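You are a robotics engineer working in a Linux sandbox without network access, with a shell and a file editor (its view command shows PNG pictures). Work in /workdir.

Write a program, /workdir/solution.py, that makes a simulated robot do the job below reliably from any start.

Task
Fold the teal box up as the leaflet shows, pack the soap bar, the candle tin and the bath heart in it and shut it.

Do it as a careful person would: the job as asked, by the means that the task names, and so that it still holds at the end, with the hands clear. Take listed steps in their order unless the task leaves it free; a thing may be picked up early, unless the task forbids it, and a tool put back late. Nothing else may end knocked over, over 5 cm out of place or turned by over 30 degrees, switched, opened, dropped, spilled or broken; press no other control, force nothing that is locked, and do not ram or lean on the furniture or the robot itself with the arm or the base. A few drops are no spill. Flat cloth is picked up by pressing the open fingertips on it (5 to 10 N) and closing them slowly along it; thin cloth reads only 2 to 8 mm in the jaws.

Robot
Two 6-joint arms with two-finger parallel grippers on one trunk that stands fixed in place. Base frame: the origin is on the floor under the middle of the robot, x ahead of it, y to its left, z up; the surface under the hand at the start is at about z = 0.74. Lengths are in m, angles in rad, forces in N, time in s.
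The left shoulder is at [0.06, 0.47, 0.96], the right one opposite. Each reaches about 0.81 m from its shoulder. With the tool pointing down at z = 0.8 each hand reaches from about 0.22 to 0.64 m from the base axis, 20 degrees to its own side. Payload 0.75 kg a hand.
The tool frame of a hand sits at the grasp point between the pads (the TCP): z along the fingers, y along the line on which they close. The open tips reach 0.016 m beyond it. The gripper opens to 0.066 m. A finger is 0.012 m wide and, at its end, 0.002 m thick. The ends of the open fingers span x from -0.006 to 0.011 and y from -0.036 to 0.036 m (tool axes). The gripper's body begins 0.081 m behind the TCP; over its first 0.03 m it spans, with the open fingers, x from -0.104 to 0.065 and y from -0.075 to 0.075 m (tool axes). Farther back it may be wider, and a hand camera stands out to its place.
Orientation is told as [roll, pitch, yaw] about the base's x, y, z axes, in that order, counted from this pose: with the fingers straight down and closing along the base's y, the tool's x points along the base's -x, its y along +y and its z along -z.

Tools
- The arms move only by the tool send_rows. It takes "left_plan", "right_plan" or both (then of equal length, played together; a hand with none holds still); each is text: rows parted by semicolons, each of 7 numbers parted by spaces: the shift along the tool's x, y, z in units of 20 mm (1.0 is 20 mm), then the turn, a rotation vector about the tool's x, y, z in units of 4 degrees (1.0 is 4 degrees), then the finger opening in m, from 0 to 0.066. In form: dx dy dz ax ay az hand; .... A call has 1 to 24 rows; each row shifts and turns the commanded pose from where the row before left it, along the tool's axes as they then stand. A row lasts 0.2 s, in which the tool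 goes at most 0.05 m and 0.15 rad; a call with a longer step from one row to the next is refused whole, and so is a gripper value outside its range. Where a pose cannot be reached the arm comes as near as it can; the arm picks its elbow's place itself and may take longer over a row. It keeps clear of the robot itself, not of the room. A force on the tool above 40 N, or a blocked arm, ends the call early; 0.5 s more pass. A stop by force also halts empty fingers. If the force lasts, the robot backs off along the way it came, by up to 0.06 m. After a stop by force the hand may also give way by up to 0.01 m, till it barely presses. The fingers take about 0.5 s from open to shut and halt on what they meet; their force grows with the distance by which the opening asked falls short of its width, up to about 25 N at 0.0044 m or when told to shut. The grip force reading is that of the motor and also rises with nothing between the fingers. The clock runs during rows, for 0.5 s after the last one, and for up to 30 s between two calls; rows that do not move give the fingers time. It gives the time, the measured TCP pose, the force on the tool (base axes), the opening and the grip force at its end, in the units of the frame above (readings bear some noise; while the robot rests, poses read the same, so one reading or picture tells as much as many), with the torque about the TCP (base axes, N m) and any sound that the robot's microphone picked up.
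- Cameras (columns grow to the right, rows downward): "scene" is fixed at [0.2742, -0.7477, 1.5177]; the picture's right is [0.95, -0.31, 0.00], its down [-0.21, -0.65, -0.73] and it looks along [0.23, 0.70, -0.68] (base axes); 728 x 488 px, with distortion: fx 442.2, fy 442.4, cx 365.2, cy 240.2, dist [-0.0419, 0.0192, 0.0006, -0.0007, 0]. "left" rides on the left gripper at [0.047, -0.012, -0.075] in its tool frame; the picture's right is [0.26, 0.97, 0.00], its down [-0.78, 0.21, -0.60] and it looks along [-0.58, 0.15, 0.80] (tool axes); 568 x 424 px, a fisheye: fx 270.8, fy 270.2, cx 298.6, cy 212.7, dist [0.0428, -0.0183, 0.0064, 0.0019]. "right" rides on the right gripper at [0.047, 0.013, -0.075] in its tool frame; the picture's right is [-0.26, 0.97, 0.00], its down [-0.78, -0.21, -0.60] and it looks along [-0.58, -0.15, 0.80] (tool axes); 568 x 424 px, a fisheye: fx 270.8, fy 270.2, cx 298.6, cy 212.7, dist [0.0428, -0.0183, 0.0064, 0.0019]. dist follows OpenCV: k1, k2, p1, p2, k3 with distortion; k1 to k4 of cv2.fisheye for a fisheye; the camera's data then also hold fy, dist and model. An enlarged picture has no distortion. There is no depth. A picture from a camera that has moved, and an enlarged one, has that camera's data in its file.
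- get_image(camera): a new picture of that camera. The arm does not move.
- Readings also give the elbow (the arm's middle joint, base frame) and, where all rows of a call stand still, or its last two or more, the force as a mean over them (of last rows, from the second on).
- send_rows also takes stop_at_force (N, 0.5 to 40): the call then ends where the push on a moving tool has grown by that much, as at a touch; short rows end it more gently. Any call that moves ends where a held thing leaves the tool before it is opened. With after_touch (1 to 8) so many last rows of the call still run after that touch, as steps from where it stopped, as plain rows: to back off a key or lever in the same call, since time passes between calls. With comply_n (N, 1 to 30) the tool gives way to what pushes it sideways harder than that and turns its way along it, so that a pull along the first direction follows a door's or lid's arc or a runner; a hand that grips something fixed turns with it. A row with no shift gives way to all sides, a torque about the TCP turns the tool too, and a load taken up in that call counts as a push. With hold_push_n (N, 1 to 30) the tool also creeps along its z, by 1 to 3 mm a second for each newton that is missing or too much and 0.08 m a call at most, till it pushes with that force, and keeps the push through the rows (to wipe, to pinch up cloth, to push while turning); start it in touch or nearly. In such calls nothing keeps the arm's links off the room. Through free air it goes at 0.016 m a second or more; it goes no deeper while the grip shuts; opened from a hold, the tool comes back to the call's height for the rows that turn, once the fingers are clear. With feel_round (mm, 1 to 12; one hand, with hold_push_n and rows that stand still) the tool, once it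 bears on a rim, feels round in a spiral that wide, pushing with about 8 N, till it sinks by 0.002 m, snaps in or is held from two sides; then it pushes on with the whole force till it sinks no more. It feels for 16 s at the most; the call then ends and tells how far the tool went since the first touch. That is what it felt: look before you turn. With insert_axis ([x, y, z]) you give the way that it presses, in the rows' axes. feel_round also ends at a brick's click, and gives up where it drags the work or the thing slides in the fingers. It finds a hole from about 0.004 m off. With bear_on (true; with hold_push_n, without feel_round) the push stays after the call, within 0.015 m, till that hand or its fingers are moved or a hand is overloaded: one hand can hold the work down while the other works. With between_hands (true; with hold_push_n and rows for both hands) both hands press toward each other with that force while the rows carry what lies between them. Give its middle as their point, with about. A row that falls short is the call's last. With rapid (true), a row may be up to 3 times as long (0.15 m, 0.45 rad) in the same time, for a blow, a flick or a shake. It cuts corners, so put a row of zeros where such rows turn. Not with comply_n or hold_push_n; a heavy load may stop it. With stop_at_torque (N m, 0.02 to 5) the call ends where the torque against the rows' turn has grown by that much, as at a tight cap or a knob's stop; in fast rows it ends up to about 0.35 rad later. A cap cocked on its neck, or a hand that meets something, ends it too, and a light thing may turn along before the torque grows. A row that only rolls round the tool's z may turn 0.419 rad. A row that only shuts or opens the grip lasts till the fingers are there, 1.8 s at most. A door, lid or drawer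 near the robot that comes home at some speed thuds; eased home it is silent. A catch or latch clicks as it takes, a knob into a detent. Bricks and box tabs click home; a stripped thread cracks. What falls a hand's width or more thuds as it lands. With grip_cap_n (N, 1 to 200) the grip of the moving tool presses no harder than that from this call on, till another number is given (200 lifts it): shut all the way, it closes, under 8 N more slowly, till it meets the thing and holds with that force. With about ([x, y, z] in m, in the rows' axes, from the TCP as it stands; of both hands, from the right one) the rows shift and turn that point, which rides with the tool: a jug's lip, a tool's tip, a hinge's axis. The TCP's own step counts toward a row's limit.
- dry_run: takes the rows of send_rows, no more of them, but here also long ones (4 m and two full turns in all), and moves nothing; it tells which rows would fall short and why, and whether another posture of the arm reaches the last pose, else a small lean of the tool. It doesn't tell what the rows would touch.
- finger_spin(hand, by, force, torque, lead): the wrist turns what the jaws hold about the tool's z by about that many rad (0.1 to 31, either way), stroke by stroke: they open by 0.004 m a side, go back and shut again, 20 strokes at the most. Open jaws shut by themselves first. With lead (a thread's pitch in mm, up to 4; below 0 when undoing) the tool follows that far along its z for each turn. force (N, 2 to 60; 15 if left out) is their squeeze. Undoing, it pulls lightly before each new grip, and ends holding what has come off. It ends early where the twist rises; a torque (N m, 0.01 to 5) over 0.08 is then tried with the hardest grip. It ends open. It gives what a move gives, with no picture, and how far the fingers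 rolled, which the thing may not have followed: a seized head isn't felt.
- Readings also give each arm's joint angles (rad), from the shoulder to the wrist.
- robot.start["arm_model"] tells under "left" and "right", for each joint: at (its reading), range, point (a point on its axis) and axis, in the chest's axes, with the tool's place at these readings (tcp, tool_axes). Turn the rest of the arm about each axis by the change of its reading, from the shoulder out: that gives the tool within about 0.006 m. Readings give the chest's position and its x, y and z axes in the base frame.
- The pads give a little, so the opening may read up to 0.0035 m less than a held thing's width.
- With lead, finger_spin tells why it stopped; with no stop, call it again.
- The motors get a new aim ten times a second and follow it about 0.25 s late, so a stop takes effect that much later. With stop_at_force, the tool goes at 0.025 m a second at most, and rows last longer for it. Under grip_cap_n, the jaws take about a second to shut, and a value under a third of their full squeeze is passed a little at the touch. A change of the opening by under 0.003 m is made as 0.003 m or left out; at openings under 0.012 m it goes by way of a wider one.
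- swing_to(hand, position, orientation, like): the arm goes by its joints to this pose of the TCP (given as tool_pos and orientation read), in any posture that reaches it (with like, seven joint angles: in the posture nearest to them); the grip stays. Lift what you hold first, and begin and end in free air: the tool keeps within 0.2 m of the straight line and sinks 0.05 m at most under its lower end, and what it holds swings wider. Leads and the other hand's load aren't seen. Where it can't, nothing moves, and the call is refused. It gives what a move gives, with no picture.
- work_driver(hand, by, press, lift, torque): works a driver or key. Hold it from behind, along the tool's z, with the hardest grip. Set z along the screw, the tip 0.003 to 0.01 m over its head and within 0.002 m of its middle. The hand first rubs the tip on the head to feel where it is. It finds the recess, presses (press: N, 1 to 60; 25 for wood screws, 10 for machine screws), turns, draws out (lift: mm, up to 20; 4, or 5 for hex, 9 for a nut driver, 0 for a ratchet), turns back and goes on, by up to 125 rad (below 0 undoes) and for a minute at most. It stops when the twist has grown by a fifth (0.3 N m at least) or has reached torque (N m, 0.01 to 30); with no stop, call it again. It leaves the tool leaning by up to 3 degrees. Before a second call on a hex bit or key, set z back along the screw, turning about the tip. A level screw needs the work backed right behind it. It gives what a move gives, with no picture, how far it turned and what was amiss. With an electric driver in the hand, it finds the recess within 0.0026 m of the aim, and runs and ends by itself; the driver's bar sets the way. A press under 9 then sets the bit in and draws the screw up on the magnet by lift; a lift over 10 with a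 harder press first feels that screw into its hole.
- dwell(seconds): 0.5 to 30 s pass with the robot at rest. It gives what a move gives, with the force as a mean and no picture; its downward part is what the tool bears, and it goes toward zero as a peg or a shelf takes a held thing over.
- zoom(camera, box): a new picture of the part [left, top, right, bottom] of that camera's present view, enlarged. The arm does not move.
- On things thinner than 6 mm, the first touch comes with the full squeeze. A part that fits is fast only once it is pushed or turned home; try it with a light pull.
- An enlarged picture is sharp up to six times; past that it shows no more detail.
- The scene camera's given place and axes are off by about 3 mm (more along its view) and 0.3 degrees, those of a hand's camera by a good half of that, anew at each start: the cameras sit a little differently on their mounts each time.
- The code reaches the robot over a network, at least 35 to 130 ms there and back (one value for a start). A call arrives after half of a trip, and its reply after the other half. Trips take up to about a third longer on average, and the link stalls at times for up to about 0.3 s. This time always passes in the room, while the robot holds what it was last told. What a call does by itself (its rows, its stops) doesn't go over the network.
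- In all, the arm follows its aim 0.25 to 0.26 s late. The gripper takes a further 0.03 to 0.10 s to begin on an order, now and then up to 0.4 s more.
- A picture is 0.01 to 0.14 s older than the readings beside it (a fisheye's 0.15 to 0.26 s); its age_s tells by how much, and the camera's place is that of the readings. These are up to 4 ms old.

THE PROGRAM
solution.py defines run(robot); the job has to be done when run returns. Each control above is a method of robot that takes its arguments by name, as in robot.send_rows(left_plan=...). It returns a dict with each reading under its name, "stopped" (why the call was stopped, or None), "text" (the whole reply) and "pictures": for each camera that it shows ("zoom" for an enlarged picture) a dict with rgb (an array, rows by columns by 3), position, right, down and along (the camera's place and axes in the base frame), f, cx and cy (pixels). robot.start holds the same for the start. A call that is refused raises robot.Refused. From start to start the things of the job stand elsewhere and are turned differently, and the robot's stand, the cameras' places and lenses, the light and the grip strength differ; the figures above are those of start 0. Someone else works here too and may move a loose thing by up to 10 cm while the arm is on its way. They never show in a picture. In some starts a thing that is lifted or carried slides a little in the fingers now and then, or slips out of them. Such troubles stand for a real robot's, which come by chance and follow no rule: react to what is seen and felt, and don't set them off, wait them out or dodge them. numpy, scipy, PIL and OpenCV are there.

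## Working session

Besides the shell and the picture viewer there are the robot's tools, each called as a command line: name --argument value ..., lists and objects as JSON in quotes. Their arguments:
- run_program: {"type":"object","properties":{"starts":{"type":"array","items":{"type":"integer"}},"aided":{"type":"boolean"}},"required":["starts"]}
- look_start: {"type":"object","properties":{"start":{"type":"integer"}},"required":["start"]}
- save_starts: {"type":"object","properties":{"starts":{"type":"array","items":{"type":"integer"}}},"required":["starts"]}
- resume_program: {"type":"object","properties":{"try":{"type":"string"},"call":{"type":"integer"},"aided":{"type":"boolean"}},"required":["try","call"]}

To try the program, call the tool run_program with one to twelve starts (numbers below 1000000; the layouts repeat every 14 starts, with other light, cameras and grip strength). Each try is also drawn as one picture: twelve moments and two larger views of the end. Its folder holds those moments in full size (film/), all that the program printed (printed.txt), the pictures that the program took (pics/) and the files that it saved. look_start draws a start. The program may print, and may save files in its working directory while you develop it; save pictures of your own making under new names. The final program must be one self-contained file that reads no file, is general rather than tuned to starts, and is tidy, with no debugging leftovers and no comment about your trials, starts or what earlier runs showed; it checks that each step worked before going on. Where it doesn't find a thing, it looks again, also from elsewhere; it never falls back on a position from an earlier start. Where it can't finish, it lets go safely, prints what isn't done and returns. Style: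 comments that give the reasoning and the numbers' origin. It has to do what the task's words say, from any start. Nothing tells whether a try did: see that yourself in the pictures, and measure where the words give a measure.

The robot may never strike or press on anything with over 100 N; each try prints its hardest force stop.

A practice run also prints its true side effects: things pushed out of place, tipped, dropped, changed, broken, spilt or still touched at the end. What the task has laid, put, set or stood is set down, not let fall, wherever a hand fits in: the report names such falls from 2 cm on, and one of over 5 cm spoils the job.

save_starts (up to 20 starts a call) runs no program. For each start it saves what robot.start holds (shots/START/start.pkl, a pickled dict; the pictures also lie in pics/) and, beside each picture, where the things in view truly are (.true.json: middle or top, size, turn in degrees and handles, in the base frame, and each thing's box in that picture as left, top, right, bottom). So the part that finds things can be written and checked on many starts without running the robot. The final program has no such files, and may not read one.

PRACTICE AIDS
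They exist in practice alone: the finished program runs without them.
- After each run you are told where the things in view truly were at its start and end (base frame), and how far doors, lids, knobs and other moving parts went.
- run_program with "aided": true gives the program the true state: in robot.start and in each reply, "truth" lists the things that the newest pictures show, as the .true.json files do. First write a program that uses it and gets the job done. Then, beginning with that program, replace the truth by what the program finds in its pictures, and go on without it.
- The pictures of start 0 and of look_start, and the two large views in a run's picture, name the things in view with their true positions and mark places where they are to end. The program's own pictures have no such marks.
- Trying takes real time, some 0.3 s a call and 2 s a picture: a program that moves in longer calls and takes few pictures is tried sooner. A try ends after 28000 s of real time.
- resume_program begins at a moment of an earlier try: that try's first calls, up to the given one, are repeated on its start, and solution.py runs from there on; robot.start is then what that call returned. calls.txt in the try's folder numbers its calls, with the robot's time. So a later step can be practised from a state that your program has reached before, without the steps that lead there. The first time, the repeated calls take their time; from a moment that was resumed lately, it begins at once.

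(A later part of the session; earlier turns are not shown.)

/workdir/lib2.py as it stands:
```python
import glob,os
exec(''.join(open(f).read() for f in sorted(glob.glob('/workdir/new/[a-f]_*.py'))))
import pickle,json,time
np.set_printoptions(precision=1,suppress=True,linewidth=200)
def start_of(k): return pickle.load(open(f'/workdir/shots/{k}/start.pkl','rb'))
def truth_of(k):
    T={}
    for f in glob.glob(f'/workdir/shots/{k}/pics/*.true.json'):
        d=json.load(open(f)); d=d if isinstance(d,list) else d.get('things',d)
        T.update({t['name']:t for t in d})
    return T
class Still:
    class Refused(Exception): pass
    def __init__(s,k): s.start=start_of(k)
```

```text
truly, at the start (base frame, m): teal box middle [0.418, -0.001, 0.741], turned 170.0 degrees; soap bar middle [0.474, 0.287, 0.752], turned -82.0 degrees; teal box inside top [0.417, -0.003, 0.743], turned 170.0 degrees; candle tin middle [0.499, -0.473, 0.753], turned -91.0 degrees; bath heart middle [0.566, 0.275, 0.751], turned -69.0 degrees; teal box inner wall middle [0.448, 0.171, 0.741], turned to 0.0 degrees (shut 90.0, open 0.0); teal box right back ear middle [0.287, -0.096, 0.741], turned to 0.0 degrees (shut 90.0, open 0.0); teal box wall top middle [0.443, 0.143, 0.741], turned to -0.0 degrees (shut 90.0, open 0.0); teal box back wall middle [0.397, -0.117, 0.741], turned to -0.0 degrees (shut 90.0, open 0.0); teal box front wall middle [0.438, 0.114, 0.741], turned to -0.0 degrees (shut 90.0, open 0.0); teal box right lid wing middle [0.276, -0.212, 0.741], turned to 0.0 degrees (shut 90.0, open 0.0); teal box right front ear middle [0.328, 0.134, 0.741], turned to -0.0 degrees (shut 90.0, open 0.0); teal box lid middle [0.377, -0.227, 0.741], turned to 0.0 degrees (shut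 90.0, open 0.0); teal box right side middle [0.307, 0.019, 0.741], turned to 0.0 degrees (shut 90.0, open 0.0); teal box left front ear middle [0.549, 0.094, 0.741], turned to -0.0 degrees (shut 90.0, open 0.0); teal box left back ear middle [0.507, -0.136, 0.741], turned to 0.0 degrees (shut 90.0, open 0.0)
truly, at the end (base frame, m): teal box wall top middle [0.391, 0.106, 0.792], turned to 94.0 degrees (shut 90.0, open 0.0); teal box front wall middle [0.391, 0.109, 0.767], turned to 89.5 degrees (shut 90.0, open 0.0); teal box lid flap middle [0.391, 0.098, 0.769], turned to 86.7 degrees (shut 90.0, open 0.0); teal box inner wall middle [0.391, 0.102, 0.767], turned to 85.2 degrees (shut 90.0, open 0.0); teal box lid middle [0.389, 0.01, 0.791], turned to 93.1 degrees (shut 90.0, open 0.0); teal box right lid wing middle [0.307, 0.016, 0.771], turned to 89.8 degrees (shut 90.0, open 0.0); teal box right side middle [0.303, 0.02, 0.767], turned to 90.4 degrees (shut 90.0, open 0.0); teal box left side middle [0.475, 0.015, 0.767], turned to 90.4 degrees (shut 90.0, open 0.0); teal box back wall middle [0.386, -0.075, 0.767], turned to 87.6 degrees (shut 90.0, open 0.0)
truly, parts that move: teal box inner wall turns from 90 (shut) to 0 (open) degrees: 0 at the start, 0 to 109.4 on the way, 85.2 at the end; teal box right back ear turns from 90 (shut) to 0 (open) degrees: 0 at the start, -72.1 to 172 on the way, 90.5 at the end; teal box wall top turns from 90 (shut) to 0 (open) degrees: -0 at the start, -0.3 to 97.7 on the way, 94 at the end; teal box back wall turns from 90 (shut) to 0 (open) degrees: -0 at the start, -0.7 to 90.5 on the way, 87.6 at the end; teal box front wall turns from 90 (shut) to 0 (open) degrees: -0 at the start, -0.1 to 90.7 on the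 way, 89.5 at the end; teal box right lid wing turns from 90 (shut) to 0 (open) degrees: 0 at the start, 0 to 163.4 on the way, 89.8 at the end; teal box right front ear turns from 90 (shut) to 0 (open) degrees: -0 at the start, -72.1 to 172 on the way, 89.6 at the end; teal box lid turns from 90 (shut) to 0 (open) degrees: 0 at the start, 0 to 93.1 on the way, 93.1 at the end
The box is folded, packed and shut.

start 228: the program ran to its end; ended at 1012 s after 426 calls; force stops 0; side effects: none; picture: runs/092_start228/film.png
truly, at the start (base frame, m): teal box middle [0.368, -0.004, 0.741], turned 178.0 degrees; soap bar middle [0.3, 0.245, 0.752], turned 112.0 degrees; teal box inside top [0.368, -0.006, 0.743], turned 178.0 degrees; candle tin middle [0.528, -0.404, 0.753], turned 135.0 degrees; bath heart middle [0.546, 0.358, 0.751], turned 119.0 degrees; teal box inner wall middle [0.374, 0.171, 0.741], turned to 0.0 degrees (shut 90.0, open 0.0); teal box wall top middle [0.373, 0.142, 0.741], turned to -0.0 degrees (shut 90.0, open 0.0); teal box front wall middle [0.372, 0.113, 0.741], turned to -0.0 degrees (shut 90.0, open 0.0); teal box right front ear middle [0.26, 0.117, 0.741], turned to -0.0 degrees (shut 90.0, open 0.0); teal box left front ear middle [0.484, 0.11, 0.741], turned to -0.0 degrees (shut 90.0, open 0.0); teal box back wall middle [0.364, -0.121, 0.741], turned to -0.0 degrees (shut 90.0, open 0.0); teal box right back ear middle [0.252, -0.117, 0.741], turned to 0.0 degrees (shut 90.0, open 0.0); teal box lid middle [0.361, -0.233, 0.741], turned to 0.0 degrees (shut 90.0, open 0.0); teal box right side middle [0.256, 0.0, 0.741], turned to 0.0 degrees (shut 90.0, open 0.0); teal box left side middle [0.48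, -0.008, 0.741], turned to 0.0 degrees (shut 90.0, open 0.0); teal box left back ear middle [0.476, -0.124, 0.741], turned to 0.0 degrees (shut 90.0, open 0.0)
truly, at the end (base frame, m): teal box wall top middle [0.379, 0.119, 0.792], turned to 94.0 degrees (shut 90.0, open 0.0); teal box front wall middle [0.379, 0.122, 0.767], turned to 89.5 degrees (shut 90.0, open 0.0); teal box lid flap middle [0.379, 0.11, 0.77], turned to 86.7 degrees (shut 90.0, open 0.0); teal box inner wall middle [0.379, 0.115, 0.767], turned to 85.2 degrees (shut 90.0, open 0.0); teal box lid middle [0.379, 0.023, 0.792], turned to 93.0 degrees (shut 90.0, open 0.0); teal box right lid wing middle [0.297, 0.026, 0.772], turned to 90.4 degrees (shut 90.0, open 0.0); teal box right side middle [0.293, 0.03, 0.767], turned to 89.9 degrees (shut 90.0, open 0.0); teal box left side middle [0.465, 0.031, 0.767], turned to 90.5 degrees (shut 90.0, open 0.0); teal box back wall middle [0.38, -0.062, 0.767], turned to 87.6 degrees (shut 90.0, open 0.0); leaflet middle [0.695, -0.024, 0.873], turned -83.0 degrees
truly, parts that move: teal box inner wall turns from 90 (shut) to 0 (open) degrees: 0 at the start, -0.1 to 109.6 on the way, 85.2 at the end; teal box wall top turns from 90 (shut) to 0 (open) degrees: -0 at the start, -0.3 to 98 on the way, 94 at the end; teal box front wall turns from 90 (shut) to 0 (open) degrees: -0 at the start, -0.1 to 90.9 on the way, 89.5 at the end; teal box right front ear turns from 90 (shut) to 0 (open) degrees: -0 at the start, -70.1 to 172 on the way, 89.6 at the end; teal box left front ear turns from 90 (shut) to 0 (open) degrees: -0 at the start, -68.7 to 171.9 on the way, 89.6 at the end; teal box back wall turns from 90 (shut) to 0 (open) degrees: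 -0 at the start, -0 to 90.5 on the way, 87.6 at the end; teal box right back ear turns from 90 (shut) to 0 (open) degrees: 0 at the start, -70.1 to 172 on the way, 90 at the end; teal box lid turns from 90 (shut) to 0 (open) degrees: 0 at the start, -0.1 to 93 on the way, 93 at the end
The box is folded, packed and shut.

start 229: the program ran to its end; ended at 1110 s after 492 calls; force stops 0; side effects: none; picture: runs/092_start229/film.png
truly, at the start (base frame, m): teal box middle [0.282, 0.0, 0.741], turned 153.0 degrees; soap bar middle [0.232, 0.289, 0.752], turned -63.0 degrees; teal box inside top [0.281, -0.002, 0.743], turned 153.0 degrees; candle tin middle [0.378, -0.512, 0.753], turned 132.0 degrees; bath heart middle [0.402, 0.317, 0.751], turned 137.0 degrees; teal box left side middle [0.381, -0.052, 0.741], turned to 0.0 degrees (shut 90.0, open 0.0); teal box left back ear middle [0.327, -0.156, 0.741], turned to 0.0 degrees (shut 90.0, open 0.0); teal box back wall middle [0.227, -0.104, 0.741], turned to -0.0 degrees (shut 90.0, open 0.0); teal box inner wall middle [0.362, 0.155, 0.741], turned to -0.0 degrees (shut 90.0, open 0.0); teal box wall top middle [0.349, 0.129, 0.741], turned to -0.0 degrees (shut 90.0, open 0.0); teal box front wall middle [0.336, 0.104, 0.741], turned to -0.0 degrees (shut 90.0, open 0.0); teal box right front ear middle [0.236, 0.156, 0.741], turned to -0.0 degrees (shut 90.0, open 0.0); teal box left front ear middle [0.435, 0.052, 0.741], turned to -0.0 degrees (shut 90.0, open 0.0); teal box left lid wing middle [0.265, -0.254, 0.741], turned to 0.0 degrees (shut 90.0, open 0.0); teal box lid middle [0.176, -0.204, 0.741], turned to 0.0 degrees (shut 90.0, open 0.0); teal box right side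 middle [0.182, 0.051, 0.741], turned to 0.0 degrees (shut 90.0, open 0.0)
truly, at the end (base frame, m): teal box wall top middle [0.369, 0.107, 0.792], turned to 93.9 degrees (shut 90.0, open 0.0); teal box front wall middle [0.369, 0.111, 0.767], turned to 89.5 degrees (shut 90.0, open 0.0); teal box lid flap middle [0.37, 0.099, 0.769], turned to 86.6 degrees (shut 90.0, open 0.0); teal box inner wall middle [0.369, 0.104, 0.767], turned to 85.2 degrees (shut 90.0, open 0.0); teal box lid middle [0.378, 0.012, 0.791], turned to 93.2 degrees (shut 90.0, open 0.0); teal box right lid wing middle [0.296, 0.008, 0.771], turned to 90.3 degrees (shut 90.0, open 0.0); teal box left side middle [0.463, 0.027, 0.767], turned to 91.3 degrees (shut 90.0, open 0.0); teal box right side middle [0.291, 0.011, 0.767], turned to 90.3 degrees (shut 90.0, open 0.0); leaflet middle [0.62, 0.036, 0.873], turned -80.0 degrees; teal box back wall middle [0.385, -0.073, 0.767], turned to 87.6 degrees (shut 90.0, open 0.0)
truly, parts that move: teal box left side turns from 90 (shut) to 0 (open) degrees: 0 at the start, 0 to 159.2 on the way, 91.3 at the end; teal box left back ear turns from 90 (shut) to 0 (open) degrees: 0 at the start, -72.7 to 165.7 on the way, 89.5 at the end; teal box back wall turns from 90 (shut) to 0 (open) degrees: -0 at the start, -1.1 to 90.5 on the way, 87.6 at the end; teal box inner wall turns from 90 (shut) to 0 (open) degrees: -0 at the start, -0 to 109.8 on the way, 85.2 at the end; teal box wall top turns from 90 (shut) to 0 (open) degrees: -0 at the start, -0 to 97.5 on the way, 93.9 at the end; teal box front wall turns from 90 (shut) to 0 (open) degrees: -0 at the start, -0.1 to 90.7 on the way, 89.5 at the end; teal box right front ear turns from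 90 (shut) to 0 (open) degrees: -0 at the start, -65.9 to 172 on the way, 89.6 at the end; teal box left front ear turns from 90 (shut) to 0 (open) degrees: -0 at the start, -72.7 to 172 on the way, 89.6 at the end
The box is folded, packed and shut.

start 230: the program ran to its end; ended at 1057 s after 466 calls; force stops 0; side effects: none; picture: runs/092_start230/film.png
truly, at the start (base frame, m): teal box middle [0.327, 0.051, 0.741], turned 176.0 degrees; soap bar middle [0.234, 0.406, 0.752], turned -56.0 degrees; teal box inside top [0.327, 0.049, 0.743], turned 176.0 degrees; candle tin middle [0.409, -0.341, 0.753], turned 153.0 degrees; bath heart middle [0.516, 0.257, 0.751], turned -151.0 degrees; teal box back wall middle [0.318, -0.066, 0.741], turned to -0.0 degrees (shut 90.0, open 0.0); teal box left back ear middle [0.43, -0.074, 0.741], turned to 0.0 degrees (shut 90.0, open 0.0); teal box inner wall middle [0.339, 0.225, 0.741], turned to 0.0 degrees (shut 90.0, open 0.0); teal box wall top middle [0.337, 0.196, 0.741], turned to -0.0 degrees (shut 90.0, open 0.0); teal box front wall middle [0.335, 0.168, 0.741], turned to -0.0 degrees (shut 90.0, open 0.0); teal box left side middle [0.439, 0.043, 0.741], turned to 0.0 degrees (shut 90.0, open 0.0); teal box lid middle [0.311, -0.178, 0.741], turned to 0.0 degrees (shut 90.0, open 0.0); teal box right back ear middle [0.207, -0.058, 0.741], turned to 0.0 degrees (shut 90.0, open 0.0); teal box left front ear middle [0.447, 0.16, 0.741], turned to -0.0 degrees (shut 90.0, open 0.0); teal box left lid wing middle [0.412, -0.189, 0.741], turned to 0.0 degrees (shut 90.0, open 0.0); teal box right side middle [0.215, 0.058, 0.741], turned to 0.0 degrees (shut 90.0, open 0.0)
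truly, at the end (base frame, m): teal box wall top middle [0.374, 0.11, 0.792], turned to 94.8 degrees (shut 90.0, open 0.0); teal box front wall middle [0.374, 0.113, 0.767], turned to 89.5 degrees (shut 90.0, open 0.0); teal box lid flap middle [0.373, 0.102, 0.77], turned to 86.0 degrees (shut 90.0, open 0.0); teal box inner wall middle [0.373, 0.106, 0.767], turned to 85.1 degrees (shut 90.0, open 0.0); teal box lid middle [0.368, 0.014, 0.792], turned to 93.0 degrees (shut 90.0, open 0.0); teal box right lid wing middle [0.287, 0.022, 0.772], turned to 91.6 degrees (shut 90.0, open 0.0); teal box right side middle [0.282, 0.027, 0.767], turned to 90.3 degrees (shut 90.0, open 0.0); teal box left side middle [0.454, 0.016, 0.767], turned to 90.5 degrees (shut 90.0, open 0.0); teal box back wall middle [0.362, -0.071, 0.767], turned to 87.6 degrees (shut 90.0, open 0.0)
truly, parts that move: teal box back wall turns from 90 (shut) to 0 (open) degrees: -0 at the start, -0.1 to 90.5 on the way, 87.6 at the end; teal box left back ear turns from 90 (shut) to 0 (open) degrees: 0 at the start, -74.7 to 172 on the way, 89.6 at the end; teal box inner wall turns from 90 (shut) to 0 (open) degrees: 0 at the start, 0 to 110 on the way, 85.1 at the end; teal box wall top turns from 90 (shut) to 0 (open) degrees: -0 at the start, -0 to 97.6 on the way, 94.8 at the end; teal box front wall turns from 90 (shut) to 0 (open) degrees: -0 at the start, -0.1 to 90.8 on the way, 89.5 at the end; teal box left side turns from 90 (shut) to 0 (open) degrees: 0 at the start, 0 to 159.8 on the way, 90.5 at the end; teal box lid turns from 90 (shut) to 0 (open) degrees: 0 at the start, -0.1 to 93 on the way, 93 at the end; teal box right back ear turns from 90 (shut) to 0 (open) degrees: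 0 at the start, -71.2 to 172 on the way, 89.6 at the end
The box is folded, packed and shut.

start 231: the program ran to its end; ended at 1095 s after 481 calls; force stops 0; side effects: none; picture: runs/092_start231/film.png
truly, at the start (base frame, m): teal box middle [0.377, 0.031, 0.741], turned 171.0 degrees; soap bar middle [0.629, 0.256, 0.752], turned -62.0 degrees; teal box inside top [0.377, 0.03, 0.743], turned 171.0 degrees; candle tin middle [0.544, -0.276, 0.753], turned -43.0 degrees; bath heart middle [0.403, 0.335, 0.751], turned -8.0 degrees; teal box back wall middle [0.36, -0.085, 0.741], turned to -0.0 degrees (shut 90.0, open 0.0); teal box inner wall middle [0.404, 0.204, 0.741], turned to 0.0 degrees (shut 90.0, open 0.0); teal box wall top middle [0.4, 0.176, 0.741], turned to -0.0 degrees (shut 90.0, open 0.0); teal box lid middle [0.343, -0.195, 0.741], turned to 0.0 degrees (shut 90.0, open 0.0); teal box right back ear middle [0.249, -0.067, 0.741], turned to 0.0 degrees (shut 90.0, open 0.0); teal box front wall middle [0.395, 0.147, 0.741], turned to -0.0 degrees (shut 90.0, open 0.0); teal box right lid wing middle [0.241, -0.183, 0.741], turned to 0.0 degrees (shut 90.0, open 0.0); teal box right front ear middle [0.285, 0.165, 0.741], turned to -0.0 degrees (shut 90.0, open 0.0); teal box left back ear middle [0.47, -0.101, 0.741], turned to 0.0 degrees (shut 90.0, open 0.0); teal box left lid wing middle [0.443, -0.214, 0.741], turned to 0.0 degrees (shut 90.0, open 0.0); teal box left front ear middle [0.506, 0.13, 0.741], turned to -0.0 degrees (shut 90.0, open 0.0)
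truly, at the end (base frame, m): teal box wall top middle [0.382, 0.134, 0.792], turned to 93.9 degrees (shut 90.0, open 0.0); teal box lid flap middle [0.382, 0.126, 0.772], turned to 87.4 degrees (shut 90.0, open 0.0); teal box front wall middle [0.382, 0.138, 0.767], turned to 89.5 degrees (shut 90.0, open 0.0); teal box lid middle [0.379, 0.039, 0.793], turned to 92.2 degrees (shut 90.0, open 0.0); teal box right lid wing middle [0.298, 0.045, 0.773], turned to 94.4 degrees (shut 90.0, open 0.0); teal box right side middle [0.293, 0.049, 0.767], turned to 90.1 degrees (shut 90.0, open 0.0); teal box left side middle [0.465, 0.043, 0.767], turned to 90.5 degrees (shut 90.0, open 0.0); teal box back wall middle [0.376, -0.047, 0.767], turned to 87.5 degrees (shut 90.0, open 0.0)
truly, parts that move: teal box back wall turns from 90 (shut) to 0 (open) degrees: -0 at the start, -0.9 to 90.5 on the way, 87.5 at the end; teal box inner wall turns from 90 (shut) to 0 (open) degrees: 0 at the start, 0 to 111.4 on the way, 85.2 at the end; teal box wall top turns from 90 (shut) to 0 (open) degrees: -0 at the start, -0 to 98.2 on the way, 93.9 at the end; teal box lid turns from 90 (shut) to 0 (open) degrees: 0 at the start, -0.1 to 92.2 on the way, 92.2 at the end; teal box right back ear turns from 90 (shut) to 0 (open) degrees: 0 at the start, -69.2 to 172 on the way, 89.5 at the end; teal box front wall turns from 90 (shut) to 0 (open) degrees: -0 at the start, -0.1 to 90.6 on the way, 89.5 at the end; teal box right lid wing turns from 90 (shut) to 0 (open) degrees: 0 at the start, -0.1 to 168.5 on the way, 94.4 at the end; teal box right front ear turns from 90 (shut) to 0 (open) degrees: -0 at the start, -69.2 to 172 on the way, 89.6 at the end
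The box is folded, packed and shut.

start 232: the program ran to its end; ended at 1082 s after 480 calls; force stops 0; side effects: none; picture: runs/092_start232/film.png
truly, at the start (base frame, m): teal box middle [0.389, 0.11, 0.741], turned 174.0 degrees; teal box inside top [0.389, 0.108, 0.743], turned 174.0 degrees; candle tin middle [0.564, -0.203, 0.753], turned 83.0 degrees; bath heart middle [0.403, 0.371, 0.751], turned -23.0 degrees; teal box inner wall middle [0.408, 0.284, 0.741], turned to 0.0 degrees (shut 90.0, open 0.0); teal box wall top middle [0.405, 0.255, 0.741], turned to -0.0 degrees (shut 90.0, open 0.0); teal box front wall middle [0.402, 0.227, 0.741], turned to -0.0 degrees (shut 90.0, open 0.0); teal box left front ear middle [0.513, 0.215, 0.741], turned to -0.0 degrees (shut 90.0, open 0.0); teal box right front ear middle [0.29, 0.239, 0.741], turned to -0.0 degrees (shut 90.0, open 0.0); teal box lid middle [0.365, -0.118, 0.741], turned to 0.0 degrees (shut 90.0, open 0.0); teal box back wall middle [0.377, -0.007, 0.741], turned to -0.0 degrees (shut 90.0, open 0.0); teal box right lid wing middle [0.263, -0.111, 0.741], turned to 0.0 degrees (shut 90.0, open 0.0); teal box right back ear middle [0.265, 0.006, 0.741], turned to 0.0 degrees (shut 90.0, open 0.0); teal box left lid wing middle [0.466, -0.132, 0.741], turned to 0.0 degrees (shut 90.0, open 0.0); teal box left back ear middle [0.488, -0.018, 0.741], turned to 0.0 degrees (shut 90.0, open 0.0); teal box lid flap middle [0.354, -0.225, 0.741], turned to 0.0 degrees (shut 90.0, open 0.0)
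truly, at the end (base frame, m): teal box wall top middle [0.389, 0.126, 0.792], turned to 94.4 degrees (shut 90.0, open 0.0); teal box front wall middle [0.389, 0.13, 0.767], turned to 89.5 degrees (shut 90.0, open 0.0); teal box lid flap middle [0.39, 0.118, 0.769], turned to 86.7 degrees (shut 90.0, open 0.0); teal box inner wall middle [0.39, 0.123, 0.767], turned to 84.8 degrees (shut 90.0, open 0.0); teal box lid middle [0.39, 0.031, 0.791], turned to 93.1 degrees (shut 90.0, open 0.0); teal box right lid wing middle [0.31, 0.033, 0.771], turned to 93.4 degrees (shut 90.0, open 0.0); teal box right side middle [0.304, 0.037, 0.767], turned to 89.8 degrees (shut 90.0, open 0.0); teal box left side middle [0.476, 0.039, 0.767], turned to 91.4 degrees (shut 90.0, open 0.0); teal box back wall middle [0.391, -0.055, 0.767], turned to 87.7 degrees (shut 90.0, open 0.0); leaflet middle [0.76, 0.143, 0.873], turned -88.0 degrees
truly, parts that move: teal box inner wall turns from 90 (shut) to 0 (open) degrees: 0 at the start, -0.1 to 109.1 on the way, 84.8 at the end; teal box wall top turns from 90 (shut) to 0 (open) degrees: -0 at the start, -0 to 98.2 on the way, 94.4 at the end; teal box front wall turns from 90 (shut) to 0 (open) degrees: -0 at the start, -0.1 to 91 on the way, 89.5 at the end; teal box left front ear turns from 90 (shut) to 0 (open) degrees: -0 at the start, -73.8 to 166.5 on the way, 89.6 at the end; teal box right front ear turns from 90 (shut) to 0 (open) degrees: -0 at the start, -71.1 to 172 on the way, 89.6 at the end; teal box lid turns from 90 (shut) to 0 (open) degrees: 0 at the start, 0 to 93.1 on the way, 93.1 at the end; teal box back wall turns from 90 (shut) to 0 (open) degrees: -0 at the start, -0.7 to 90.5 on the way, 87.7 at the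 end; teal box right lid wing turns from 90 (shut) to 0 (open) degrees: 0 at the start, 0 to 172 on the way, 93.4 at the end
The box is folded, packed and shut.

start 233: the program ran to its end; ended at 1049 s after 455 calls; force stops 0; side effects: none; picture: runs/092_start233/film.png
truly, at the start (base frame, m): teal box middle [0.432, -0.029, 0.741], turned 168.0 degrees; soap bar middle [0.351, 0.316, 0.752], turned 31.0 degrees; teal box inside top [0.431, -0.031, 0.743], turned 168.0 degrees; candle tin middle [0.647, -0.35, 0.753], turned -170.0 degrees; bath heart middle [0.288, 0.165, 0.751], turned 108.0 degrees; teal box back wall middle [0.407, -0.144, 0.741], turned to -0.0 degrees (shut 90.0, open 0.0); teal box right back ear middle [0.298, -0.12, 0.741], turned to 0.0 degrees (shut 90.0, open 0.0); teal box left back ear middle [0.517, -0.167, 0.741], turned to 0.0 degrees (shut 90.0, open 0.0); teal box lid middle [0.384, -0.254, 0.741], turned to 0.0 degrees (shut 90.0, open 0.0); teal box right front ear middle [0.346, 0.109, 0.741], turned to -0.0 degrees (shut 90.0, open 0.0); teal box right side middle [0.322, -0.006, 0.741], turned to 0.0 degrees (shut 90.0, open 0.0); teal box right lid wing middle [0.284, -0.236, 0.741], turned to 0.0 degrees (shut 90.0, open 0.0); teal box left side middle [0.541, -0.052, 0.741], turned to 0.0 degrees (shut 90.0, open 0.0); teal box left lid wing middle [0.483, -0.278, 0.741], turned to 0.0 degrees (shut 90.0, open 0.0); teal box wall top middle [0.462, 0.114, 0.741], turned to -0.0 degrees (shut 90.0, open 0.0); teal box front wall middle [0.456, 0.086, 0.741], turned to -0.0 degrees (shut 90.0, open 0.0)
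truly, at the end (base frame, m): teal box wall top middle [0.389, 0.128, 0.792], turned to 94.0 degrees (shut 90.0, open 0.0); teal box front wall middle [0.389, 0.131, 0.767], turned to 89.5 degrees (shut 90.0, open 0.0); teal box lid flap middle [0.389, 0.119, 0.769], turned to 86.7 degrees (shut 90.0, open 0.0); teal box inner wall middle [0.389, 0.124, 0.767], turned to 85.2 degrees (shut 90.0, open 0.0); teal box lid middle [0.386, 0.032, 0.791], turned to 93.0 degrees (shut 90.0, open 0.0); teal box right side middle [0.3, 0.041, 0.767], turned to 90.1 degrees (shut 90.0, open 0.0); teal box left side middle [0.473, 0.037, 0.767], turned to 90.9 degrees (shut 90.0, open 0.0); teal box back wall middle [0.384, -0.054, 0.767], turned to 87.7 degrees (shut 90.0, open 0.0)
truly, parts that move: teal box back wall turns from 90 (shut) to 0 (open) degrees: -0 at the start, -0.1 to 90.5 on the way, 87.7 at the end; teal box right back ear turns from 90 (shut) to 0 (open) degrees: 0 at the start, -70.3 to 172 on the way, 90.7 at the end; teal box left back ear turns from 90 (shut) to 0 (open) degrees: 0 at the start, -70.2 to 169.8 on the way, 89.6 at the end; teal box lid turns from 90 (shut) to 0 (open) degrees: 0 at the start, 0 to 93 on the way, 93 at the end; teal box right front ear turns from 90 (shut) to 0 (open) degrees: -0 at the start, -70.4 to 172 on the way, 89.6 at the end; teal box right side turns from 90 (shut) to 0 (open) degrees: 0 at the start, 0 to 158.4 on the way, 90.1 at the end; teal box right lid wing turns from 90 (shut) to 0 (open) degrees: 0 at the start, 0 to 165 on the way, 93.7 at the end; teal box left side turns from 90 (shut) to 0 (open) degrees: 0 at the start, 0 to 158.4 on the way, 90.9 at the end
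The box is folded, packed and shut.

start 234: the program ran to its end; ended at 1070 s after 465 calls; force stops 0; side effects: none; picture: runs/092_start234/film.png
truly, at the start (base frame, m): teal box middle [0.394, 0.065, 0.741], turned 162.0 degrees; soap bar middle [0.419, 0.335, 0.752], turned -4.0 degrees; teal box inside top [0.393, 0.063, 0.743], turned 162.0 degrees; candle tin middle [0.508, -0.422, 0.753], turned 4.0 degrees; bath heart middle [0.655, 0.305, 0.751], turned 59.0 degrees; teal box lid middle [0.323, -0.153, 0.741], turned to 0.0 degrees (shut 90.0, open 0.0); teal box right front ear middle [0.323, 0.211, 0.741], turned to -0.0 degrees (shut 90.0, open 0.0); teal box back wall middle [0.358, -0.047, 0.741], turned to -0.0 degrees (shut 90.0, open 0.0); teal box front wall middle [0.43, 0.177, 0.741], turned to -0.0 degrees (shut 90.0, open 0.0); teal box wall top middle [0.438, 0.204, 0.741], turned to -0.0 degrees (shut 90.0, open 0.0); teal box inner wall middle [0.447, 0.231, 0.741], turned to -0.0 degrees (shut 90.0, open 0.0); teal box left lid wing middle [0.419, -0.188, 0.741], turned to 0.0 degrees (shut 90.0, open 0.0); teal box right lid wing middle [0.225, -0.125, 0.741], turned to 0.0 degrees (shut 90.0, open 0.0); teal box left back ear middle [0.464, -0.081, 0.741], turned to 0.0 degrees (shut 90.0, open 0.0); teal box right back ear middle [0.251, -0.012, 0.741], turned to 0.0 degrees (shut 90.0, open 0.0); teal box right side middle [0.287, 0.099, 0.741], turned to 0.0 degrees (shut 90.0, open 0.0)
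truly, at the end (base frame, m): teal box middle [0.381, 0.024, 0.741], turned 179.0 degrees; teal box wall top middle [0.383, 0.112, 0.792], turned to 94.0 degrees (shut 90.0, open 0.0); teal box front wall middle [0.383, 0.116, 0.767], turned to 89.5 degrees (shut 90.0, open 0.0); teal box lid flap middle [0.382, 0.104, 0.77], turned to 86.8 degrees (shut 90.0, open 0.0); teal box inner wall middle [0.382, 0.109, 0.767], turned to 85.1 degrees (shut 90.0, open 0.0); teal box lid middle [0.381, 0.017, 0.792], turned to 92.9 degrees (shut 90.0, open 0.0); teal box right side middle [0.295, 0.025, 0.767], turned to 90.7 degrees (shut 90.0, open 0.0); teal box left side middle [0.468, 0.022, 0.767], turned to 89.7 degrees (shut 90.0, open 0.0); teal box back wall middle [0.379, -0.069, 0.767], turned to 87.7 degrees (shut 90.0, open 0.0)
truly, parts that move: teal box lid turns from 90 (shut) to 0 (open) degrees: 0 at the start, 0 to 92.9 on the way, 92.9 at the end; teal box right front ear turns from 90 (shut) to 0 (open) degrees: -0 at the start, -67.3 to 172 on the way, 89.6 at the end; teal box back wall turns from 90 (shut) to 0 (open) degrees: -0 at the start, -0 to 90.5 on the way, 87.7 at the end; teal box front wall turns from 90 (shut) to 0 (open) degrees: -0 at the start, -0.1 to 90.9 on the way, 89.5 at the end; teal box wall top turns from 90 (shut) to 0 (open) degrees: -0 at the start, -0 to 97.6 on the way, 94 at the end; teal box inner wall turns from 90 (shut) to 0 (open) degrees: -0 at the start, -0 to 109.1 on the way, 85.1 at the end; teal box left lid wing turns from 90 (shut) to 0 (open) degrees: 0 at the start, -0.3 to 161.9 on the way, 91.2 at the end; teal box right lid wing turns from 90 (shut) to 0 (open) degrees: 0 at the start, 0 to 165.8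 on the way, 95 at the end
The box is folded, packed and shut.

start 235: the program ran to its end; ended at 1317 s after 520 calls; force stops 0; side effects: none; picture: runs/092_start235/film.png
truly, at the start (base frame, m): teal box middle [0.44, -0.056, 0.741], turned -7.0 degrees; soap bar middle [0.328, 0.366, 0.752], turned -107.0 degrees; teal box inside top [0.441, -0.054, 0.743], turned -7.0 degrees; candle tin middle [0.587, -0.309, 0.753], turned 100.0 degrees; bath heart middle [0.482, 0.382, 0.751], turned 118.0 degrees; teal box left lid wing middle [0.369, 0.188, 0.741], turned to 0.0 degrees (shut 90.0, open 0.0); teal box left side middle [0.329, -0.042, 0.741], turned to 0.0 degrees (shut 90.0, open 0.0); teal box lid middle [0.469, 0.171, 0.741], turned to 0.0 degrees (shut 90.0, open 0.0); teal box left front ear middle [0.314, -0.159, 0.741], turned to -0.0 degrees (shut 90.0, open 0.0); teal box lid flap middle [0.483, 0.278, 0.741], turned to 0.0 degrees (shut 90.0, open 0.0); teal box left back ear middle [0.344, 0.074, 0.741], turned to 0.0 degrees (shut 90.0, open 0.0); teal box front wall middle [0.426, -0.172, 0.741], turned to -0.0 degrees (shut 90.0, open 0.0); teal box back wall middle [0.455, 0.06, 0.741], turned to -0.0 degrees (shut 90.0, open 0.0); teal box wall top middle [0.422, -0.201, 0.741], turned to -0.0 degrees (shut 90.0, open 0.0); teal box inner wall middle [0.418, -0.229, 0.741], turned to 0.0 degrees (shut 90.0, open 0.0); teal box right lid wing middle [0.571, 0.162, 0.741], turned to 0.0 degrees (shut 90.0, open 0.0)
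truly, at the end (base frame, m): teal box middle [0.369, -0.063, 0.741], turned -3.0 degrees; soap bar middle [0.332, 0.569, 0.752], turned -108.0 degrees; teal box inside top [0.369, -0.061, 0.743], turned -3.0 degrees; candle tin middle [0.587, -0.309, 0.753], turned 100.0 degrees; bath heart middle [0.591, 0.377, 0.751], turned 117.0 degrees; teal box lid flap middle [0.385, 0.255, 0.822], turned to 19.5 degrees (shut 90.0, open 0.0); teal box wall top middle [0.365, -0.151, 0.792], turned to 94.0 degrees (shut 90.0, open 0.0); teal box front wall middle [0.365, -0.155, 0.767], turned to 89.5 degrees (shut 90.0, open 0.0); teal box inner wall middle [0.365, -0.148, 0.767], turned to 85.1 degrees (shut 90.0, open 0.0); teal box lid middle [0.38, 0.16, 0.776], turned to 20.3 degrees (shut 90.0, open 0.0); teal box left lid wing middle [0.278, 0.168, 0.777], turned to 0.1 degrees (shut 90.0, open 0.0); teal box right lid wing middle [0.482, 0.158, 0.777], turned to 0.1 degrees (shut 90.0, open 0.0); teal box right side middle [0.455, -0.067, 0.767], turned to 90.2 degrees (shut 90.0, open 0.0); teal box left side middle [0.283, -0.059, 0.767], turned to 89.8 degrees (shut 90.0, open 0.0); teal box right back ear middle [0.431, 0.023, 0.767], turned to 89.0 degrees (shut 90.0, open 0.0); teal box back wall middle [0.375, 0.054, 0.742], turned to 1.8 degrees (shut 90.0, open 0.0)
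truly, parts that move: teal box left lid wing turns from 90 (shut) to 0 (open) degrees: 0 at the start, 0 to 0.1 on the way, 0.1 at the end; teal box left side turns from 90 (shut) to 0 (open) degrees: 0 at the start, 0 to 158.6 on the way, 89.8 at the end; teal box lid turns from 90 (shut) to 0 (open) degrees: 0 at the start, -0.4 to 46.9 on the way, 20.3 at the end; teal box left front ear turns from 90 (shut) to 0 (open) degrees: -0 at the start, -70.9 to 172 on the way, 89.6 at the end; teal box lid flap turns from 90 (shut) to 0 (open) degrees: 0 at the start, 0 to 43.4 on the way, 19.5 at the end; teal box left back ear turns from 90 (shut) to 0 (open) degrees: 0 at the start, -70.8 to 172 on the way, 82.1 at the end; teal box front wall turns from 90 (shut) to 0 (open) degrees: -0 at the start, -0.5 to 90.6 on the way, 89.5 at the end; teal box back wall turns from 90 (shut) to 0 (open) degrees: -0 at the start, -1.3 to 1.8 on the way, 1.8 at the end
Backing off: stopped in row 4 (left hand): the held thing left the tool; the commanded pose is now the measured one.
Giving up: could not raise the back wall.
Not done: raise the back wall, fold the wingR, fold the wingL, fold the flap, pack the soap bar, pack the candle tin, pack the bath heart, shut the lid
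```

```bash
cd /workdir && cat view2.py | head -50; ls runs/092_start235/pics | wc -l; ls runs/092_start235/pics | tr '\n' ' '; head -c 600 runs/092_start235/calls.txt
```

```text
"""view2.py cols width files... : sheet of saved views with the believed box drawn in (o = overlay of errors)"""
from lib2 import *
import sys,types
_m=types.ModuleType('solmod'); sys.modules['solmod']=_m
for c in (Pose,Box,Chain,Row,Arm,Rig,Find,Leaflet,Job,View,Sighting,Place): setattr(_m,c.__name__,c)
def load(f):
    d=pickle.load(open(f,'rb')); d['pic']['rgb']=cv2.imdecode(d['pic']['rgb'],1); v=View(d['name'],d['pic']); v.lens=d['lens']
    if d['lens'] is not None: v.known*=1-cv2.dilate(v.fingers(d.get('width',OPEN)),disc(3))
    v.camera=Pose(*d['camera']); v.d=d; v.box=Box(*d['box'])
    if d['leaflet']: v.ignore(d['leaflet'].tiles())
    return v
def overlay(v,box,plain=False):
    im=(255*(v.d['pic']['rgb'][...,::-1]/255.)**0.75).astype(np.uint8).copy()
    if plain: return im
    s=silhouette(v,box); im[s^cv2.erode(s.astype(np.uint8),disc(1)).astype(bool)]=(0,255,255)
    im[(thick(s!=(v.teal>0.5),2)*v.known)>0]=(255,0,255); return im
if __name__=='__main__':
    c=int(sys.argv[1]); w=int(sys.argv[2]); plain='plain' in sys.argv; run=sorted(glob.glob('runs/*%s*'%([a[4:] for a in sys.argv if a.startswith('run=')]+[''])[0]))[-1]
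    fs=sum([sorted(glob.glob('%s/v%04d_*.pkl'%(run,int(g)))) for g in sys.argv[3:] if g.isdigit()],[]); h=int(w*424/568)
    W=np.zeros((h*((len(fs)+c-1)//c),w*c,3),np.uint8)
    for i,f in enumerate(fs):
        v=load(f); im=cv2.resize(overlay(v,v.box,plain),(w,h),interpolation=cv2.INTER_AREA)
        cv2.putText(im,f.split('/')[-1][:-4],(3,16),0,0.55,(0,0,255),2); W[i//c*h:i//c*h+h,i%c*w:i%c*w+w]=im
    cv2.imwrite('pics/s.png',W)
272
000_left.json 000_left.png 000_right.json 000_right.png 000_scene.json 000_scene.png 004_scene.json 004_scene.png 005_left.json 005_left.png 006_right.json 006_right.png 008_left.json 008_left.png 009_right.json 009_right.png 012_left.json 012_left.png 013_right.json 013_right.png 016_left.json 016_left.png 017_right.json 017_right.png 020_left.json 020_left.png 021_right.json 021_right.png 025_left.json 025_left.png 026_right.json 026_right.png 029_left.json 029_left.png 030_right.json 030_right.png 033_left.json 033_left.png 034_right.json 034_right.png 038_left.json 038_left.png 053_left.json 053_left.png 054_right.json 054_right.png 055_scene.json 055_scene.png 057_left.json 057_left.png 058_right.json 058_right.png 061_left.json 061_left.png 062_right.json 062_right.png 066_left.json 066_left.png 080_left.json 080_left.png 085_left.json 085_left.png 086_right.json 086_right.png 090_left.json 090_left.png 104_left.json 104_left.png 109_left.json 109_left.png 110_right.json 110_right.png 113_right.json 113_right.png 121_left.json 121_left.png 122_right.json 122_right.png 125_right.json 125_right.png 133_left.json 133_left.png 134_right.json 134_right.png 136_left.json 136_left.png 146_left.json 146_left.png 147_right.json 147_right.png 151_left.json 151_left.png 166_left.json 166_left.png 167_right.json 167_right.png 170_right.json 170_right.png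 177_left.json 177_left.png 178_right.json 178_right.png 181_left.json 181_left.png 190_left.json 190_left.png 191_right.json 191_right.png 195_left.json 195_left.png 209_left.json 209_left.png 210_right.json 210_right.png 214_right.json 214_right.png 226_left.json 226_left.png 227_right.json 227_right.png 230_right.json 230_right.png 242_left.json 242_left.png 243_right.json 243_right.png 247_left.json 247_left.png 259_left.json 259_left.png 260_right.json 260_right.png 263_left.json 263_left.png 275_left.json 275_left.png 276_right.json 276_right.png 278_right.json 278_right.png 289_left.json 289_left.png 290_right.json 290_right.png 294_right.json 294_right.png 335_left.json 335_left.png 336_right.json 336_right.png 339_right.json 339_right.png 361_left.json 361_left.png 362_right.json 362_right.png 364_left.json 364_left.png 374_left.json 374_left.png 375_right.json 375_right.png 377_left.json 377_left.png 390_left.json 390_left.png 391_right.json 391_right.png 393_left.json 393_left.png 394_right.json 394_right.png 397_left.json 397_left.png 408_left.json 408_left.png 409_right.json 409_right.png 411_left.json 411_left.png 412_right.json 412_right.png 415_left.json 415_left.png 426_left.json 426_left.png 427_right.json 427_right.png 429_left.json 429_left.png 430_right.json 430_right.png 432_left.json 432_left.png 444_left.json 444_left.png 445_right.json 445_right.png 447_left.json 447_left.png 448_right.json 448_right.png 450_left.json 450_left.png 462_left.json 462_left.png 463_right.json 463_right.png 465_left.json 465_left.png 466_right.json 466_right.png 468_left.json 468_left.png 480_left.json 480_left.png 481_right.json 481_right.png 483_left.json 483_left.png 484_right.json 484_right.png 486_left.json 486_left.png 498_left.json 498_left.png 499_right.json 499_right.png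 501_left.json 501_left.png 502_right.json 502_right.png 504_left.json 504_left.png 516_left.json 516_left.png 517_right.json 517_right.png 519_left.json 519_left.png 520_right.json 520_right.png 522_left.json 522_left.png 533_left.json 533_left.png 534_right.json 534_right.png 537_left.json 537_left.png 538_right.json 538_right.png 540_left.json 540_left.png 551_left.json 551_left.png 552_right.json 552_right.png 554_left.json 554_left.png 555_right.json 555_right.png 557_left.json 557_left.png 569_left.json 569_left.png 570_right.json 570_right.png 572_left.json 572_left.png 573_right.json 573_right.png 1 8.1 s send_rows
2 11.2 s send_rows
3 11.3 s get_image
4 11.6 s get_image
5 11.8 s get_image
6 16.0 s send_rows
7 16.2 s get_image
8 16.4 s get_image
9 19.8 s send_rows
10 20.0 s get_image
11 20.2 s get_image
12 24.5 s send_rows
13 24.6 s get_image
14 24.8 s get_image
15 30.2 s send_rows
16 30.4 s get_image
17 30.6 s get_image
18 35.5 s send_rows
19 38.6 s send_rows
20 38.7 s get_image
21 38.9 s get_image
22 44.5 s send_rows
23 44.6 s get_image
24 44.9 s get_image
25 63.9 s send_rows
26 64.0 s get_image
27 64.2 s get_image
28 72.1 s send_rows
29 75.9 s send_rows
30 76.0 s get_image
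31 77.4 s 
```

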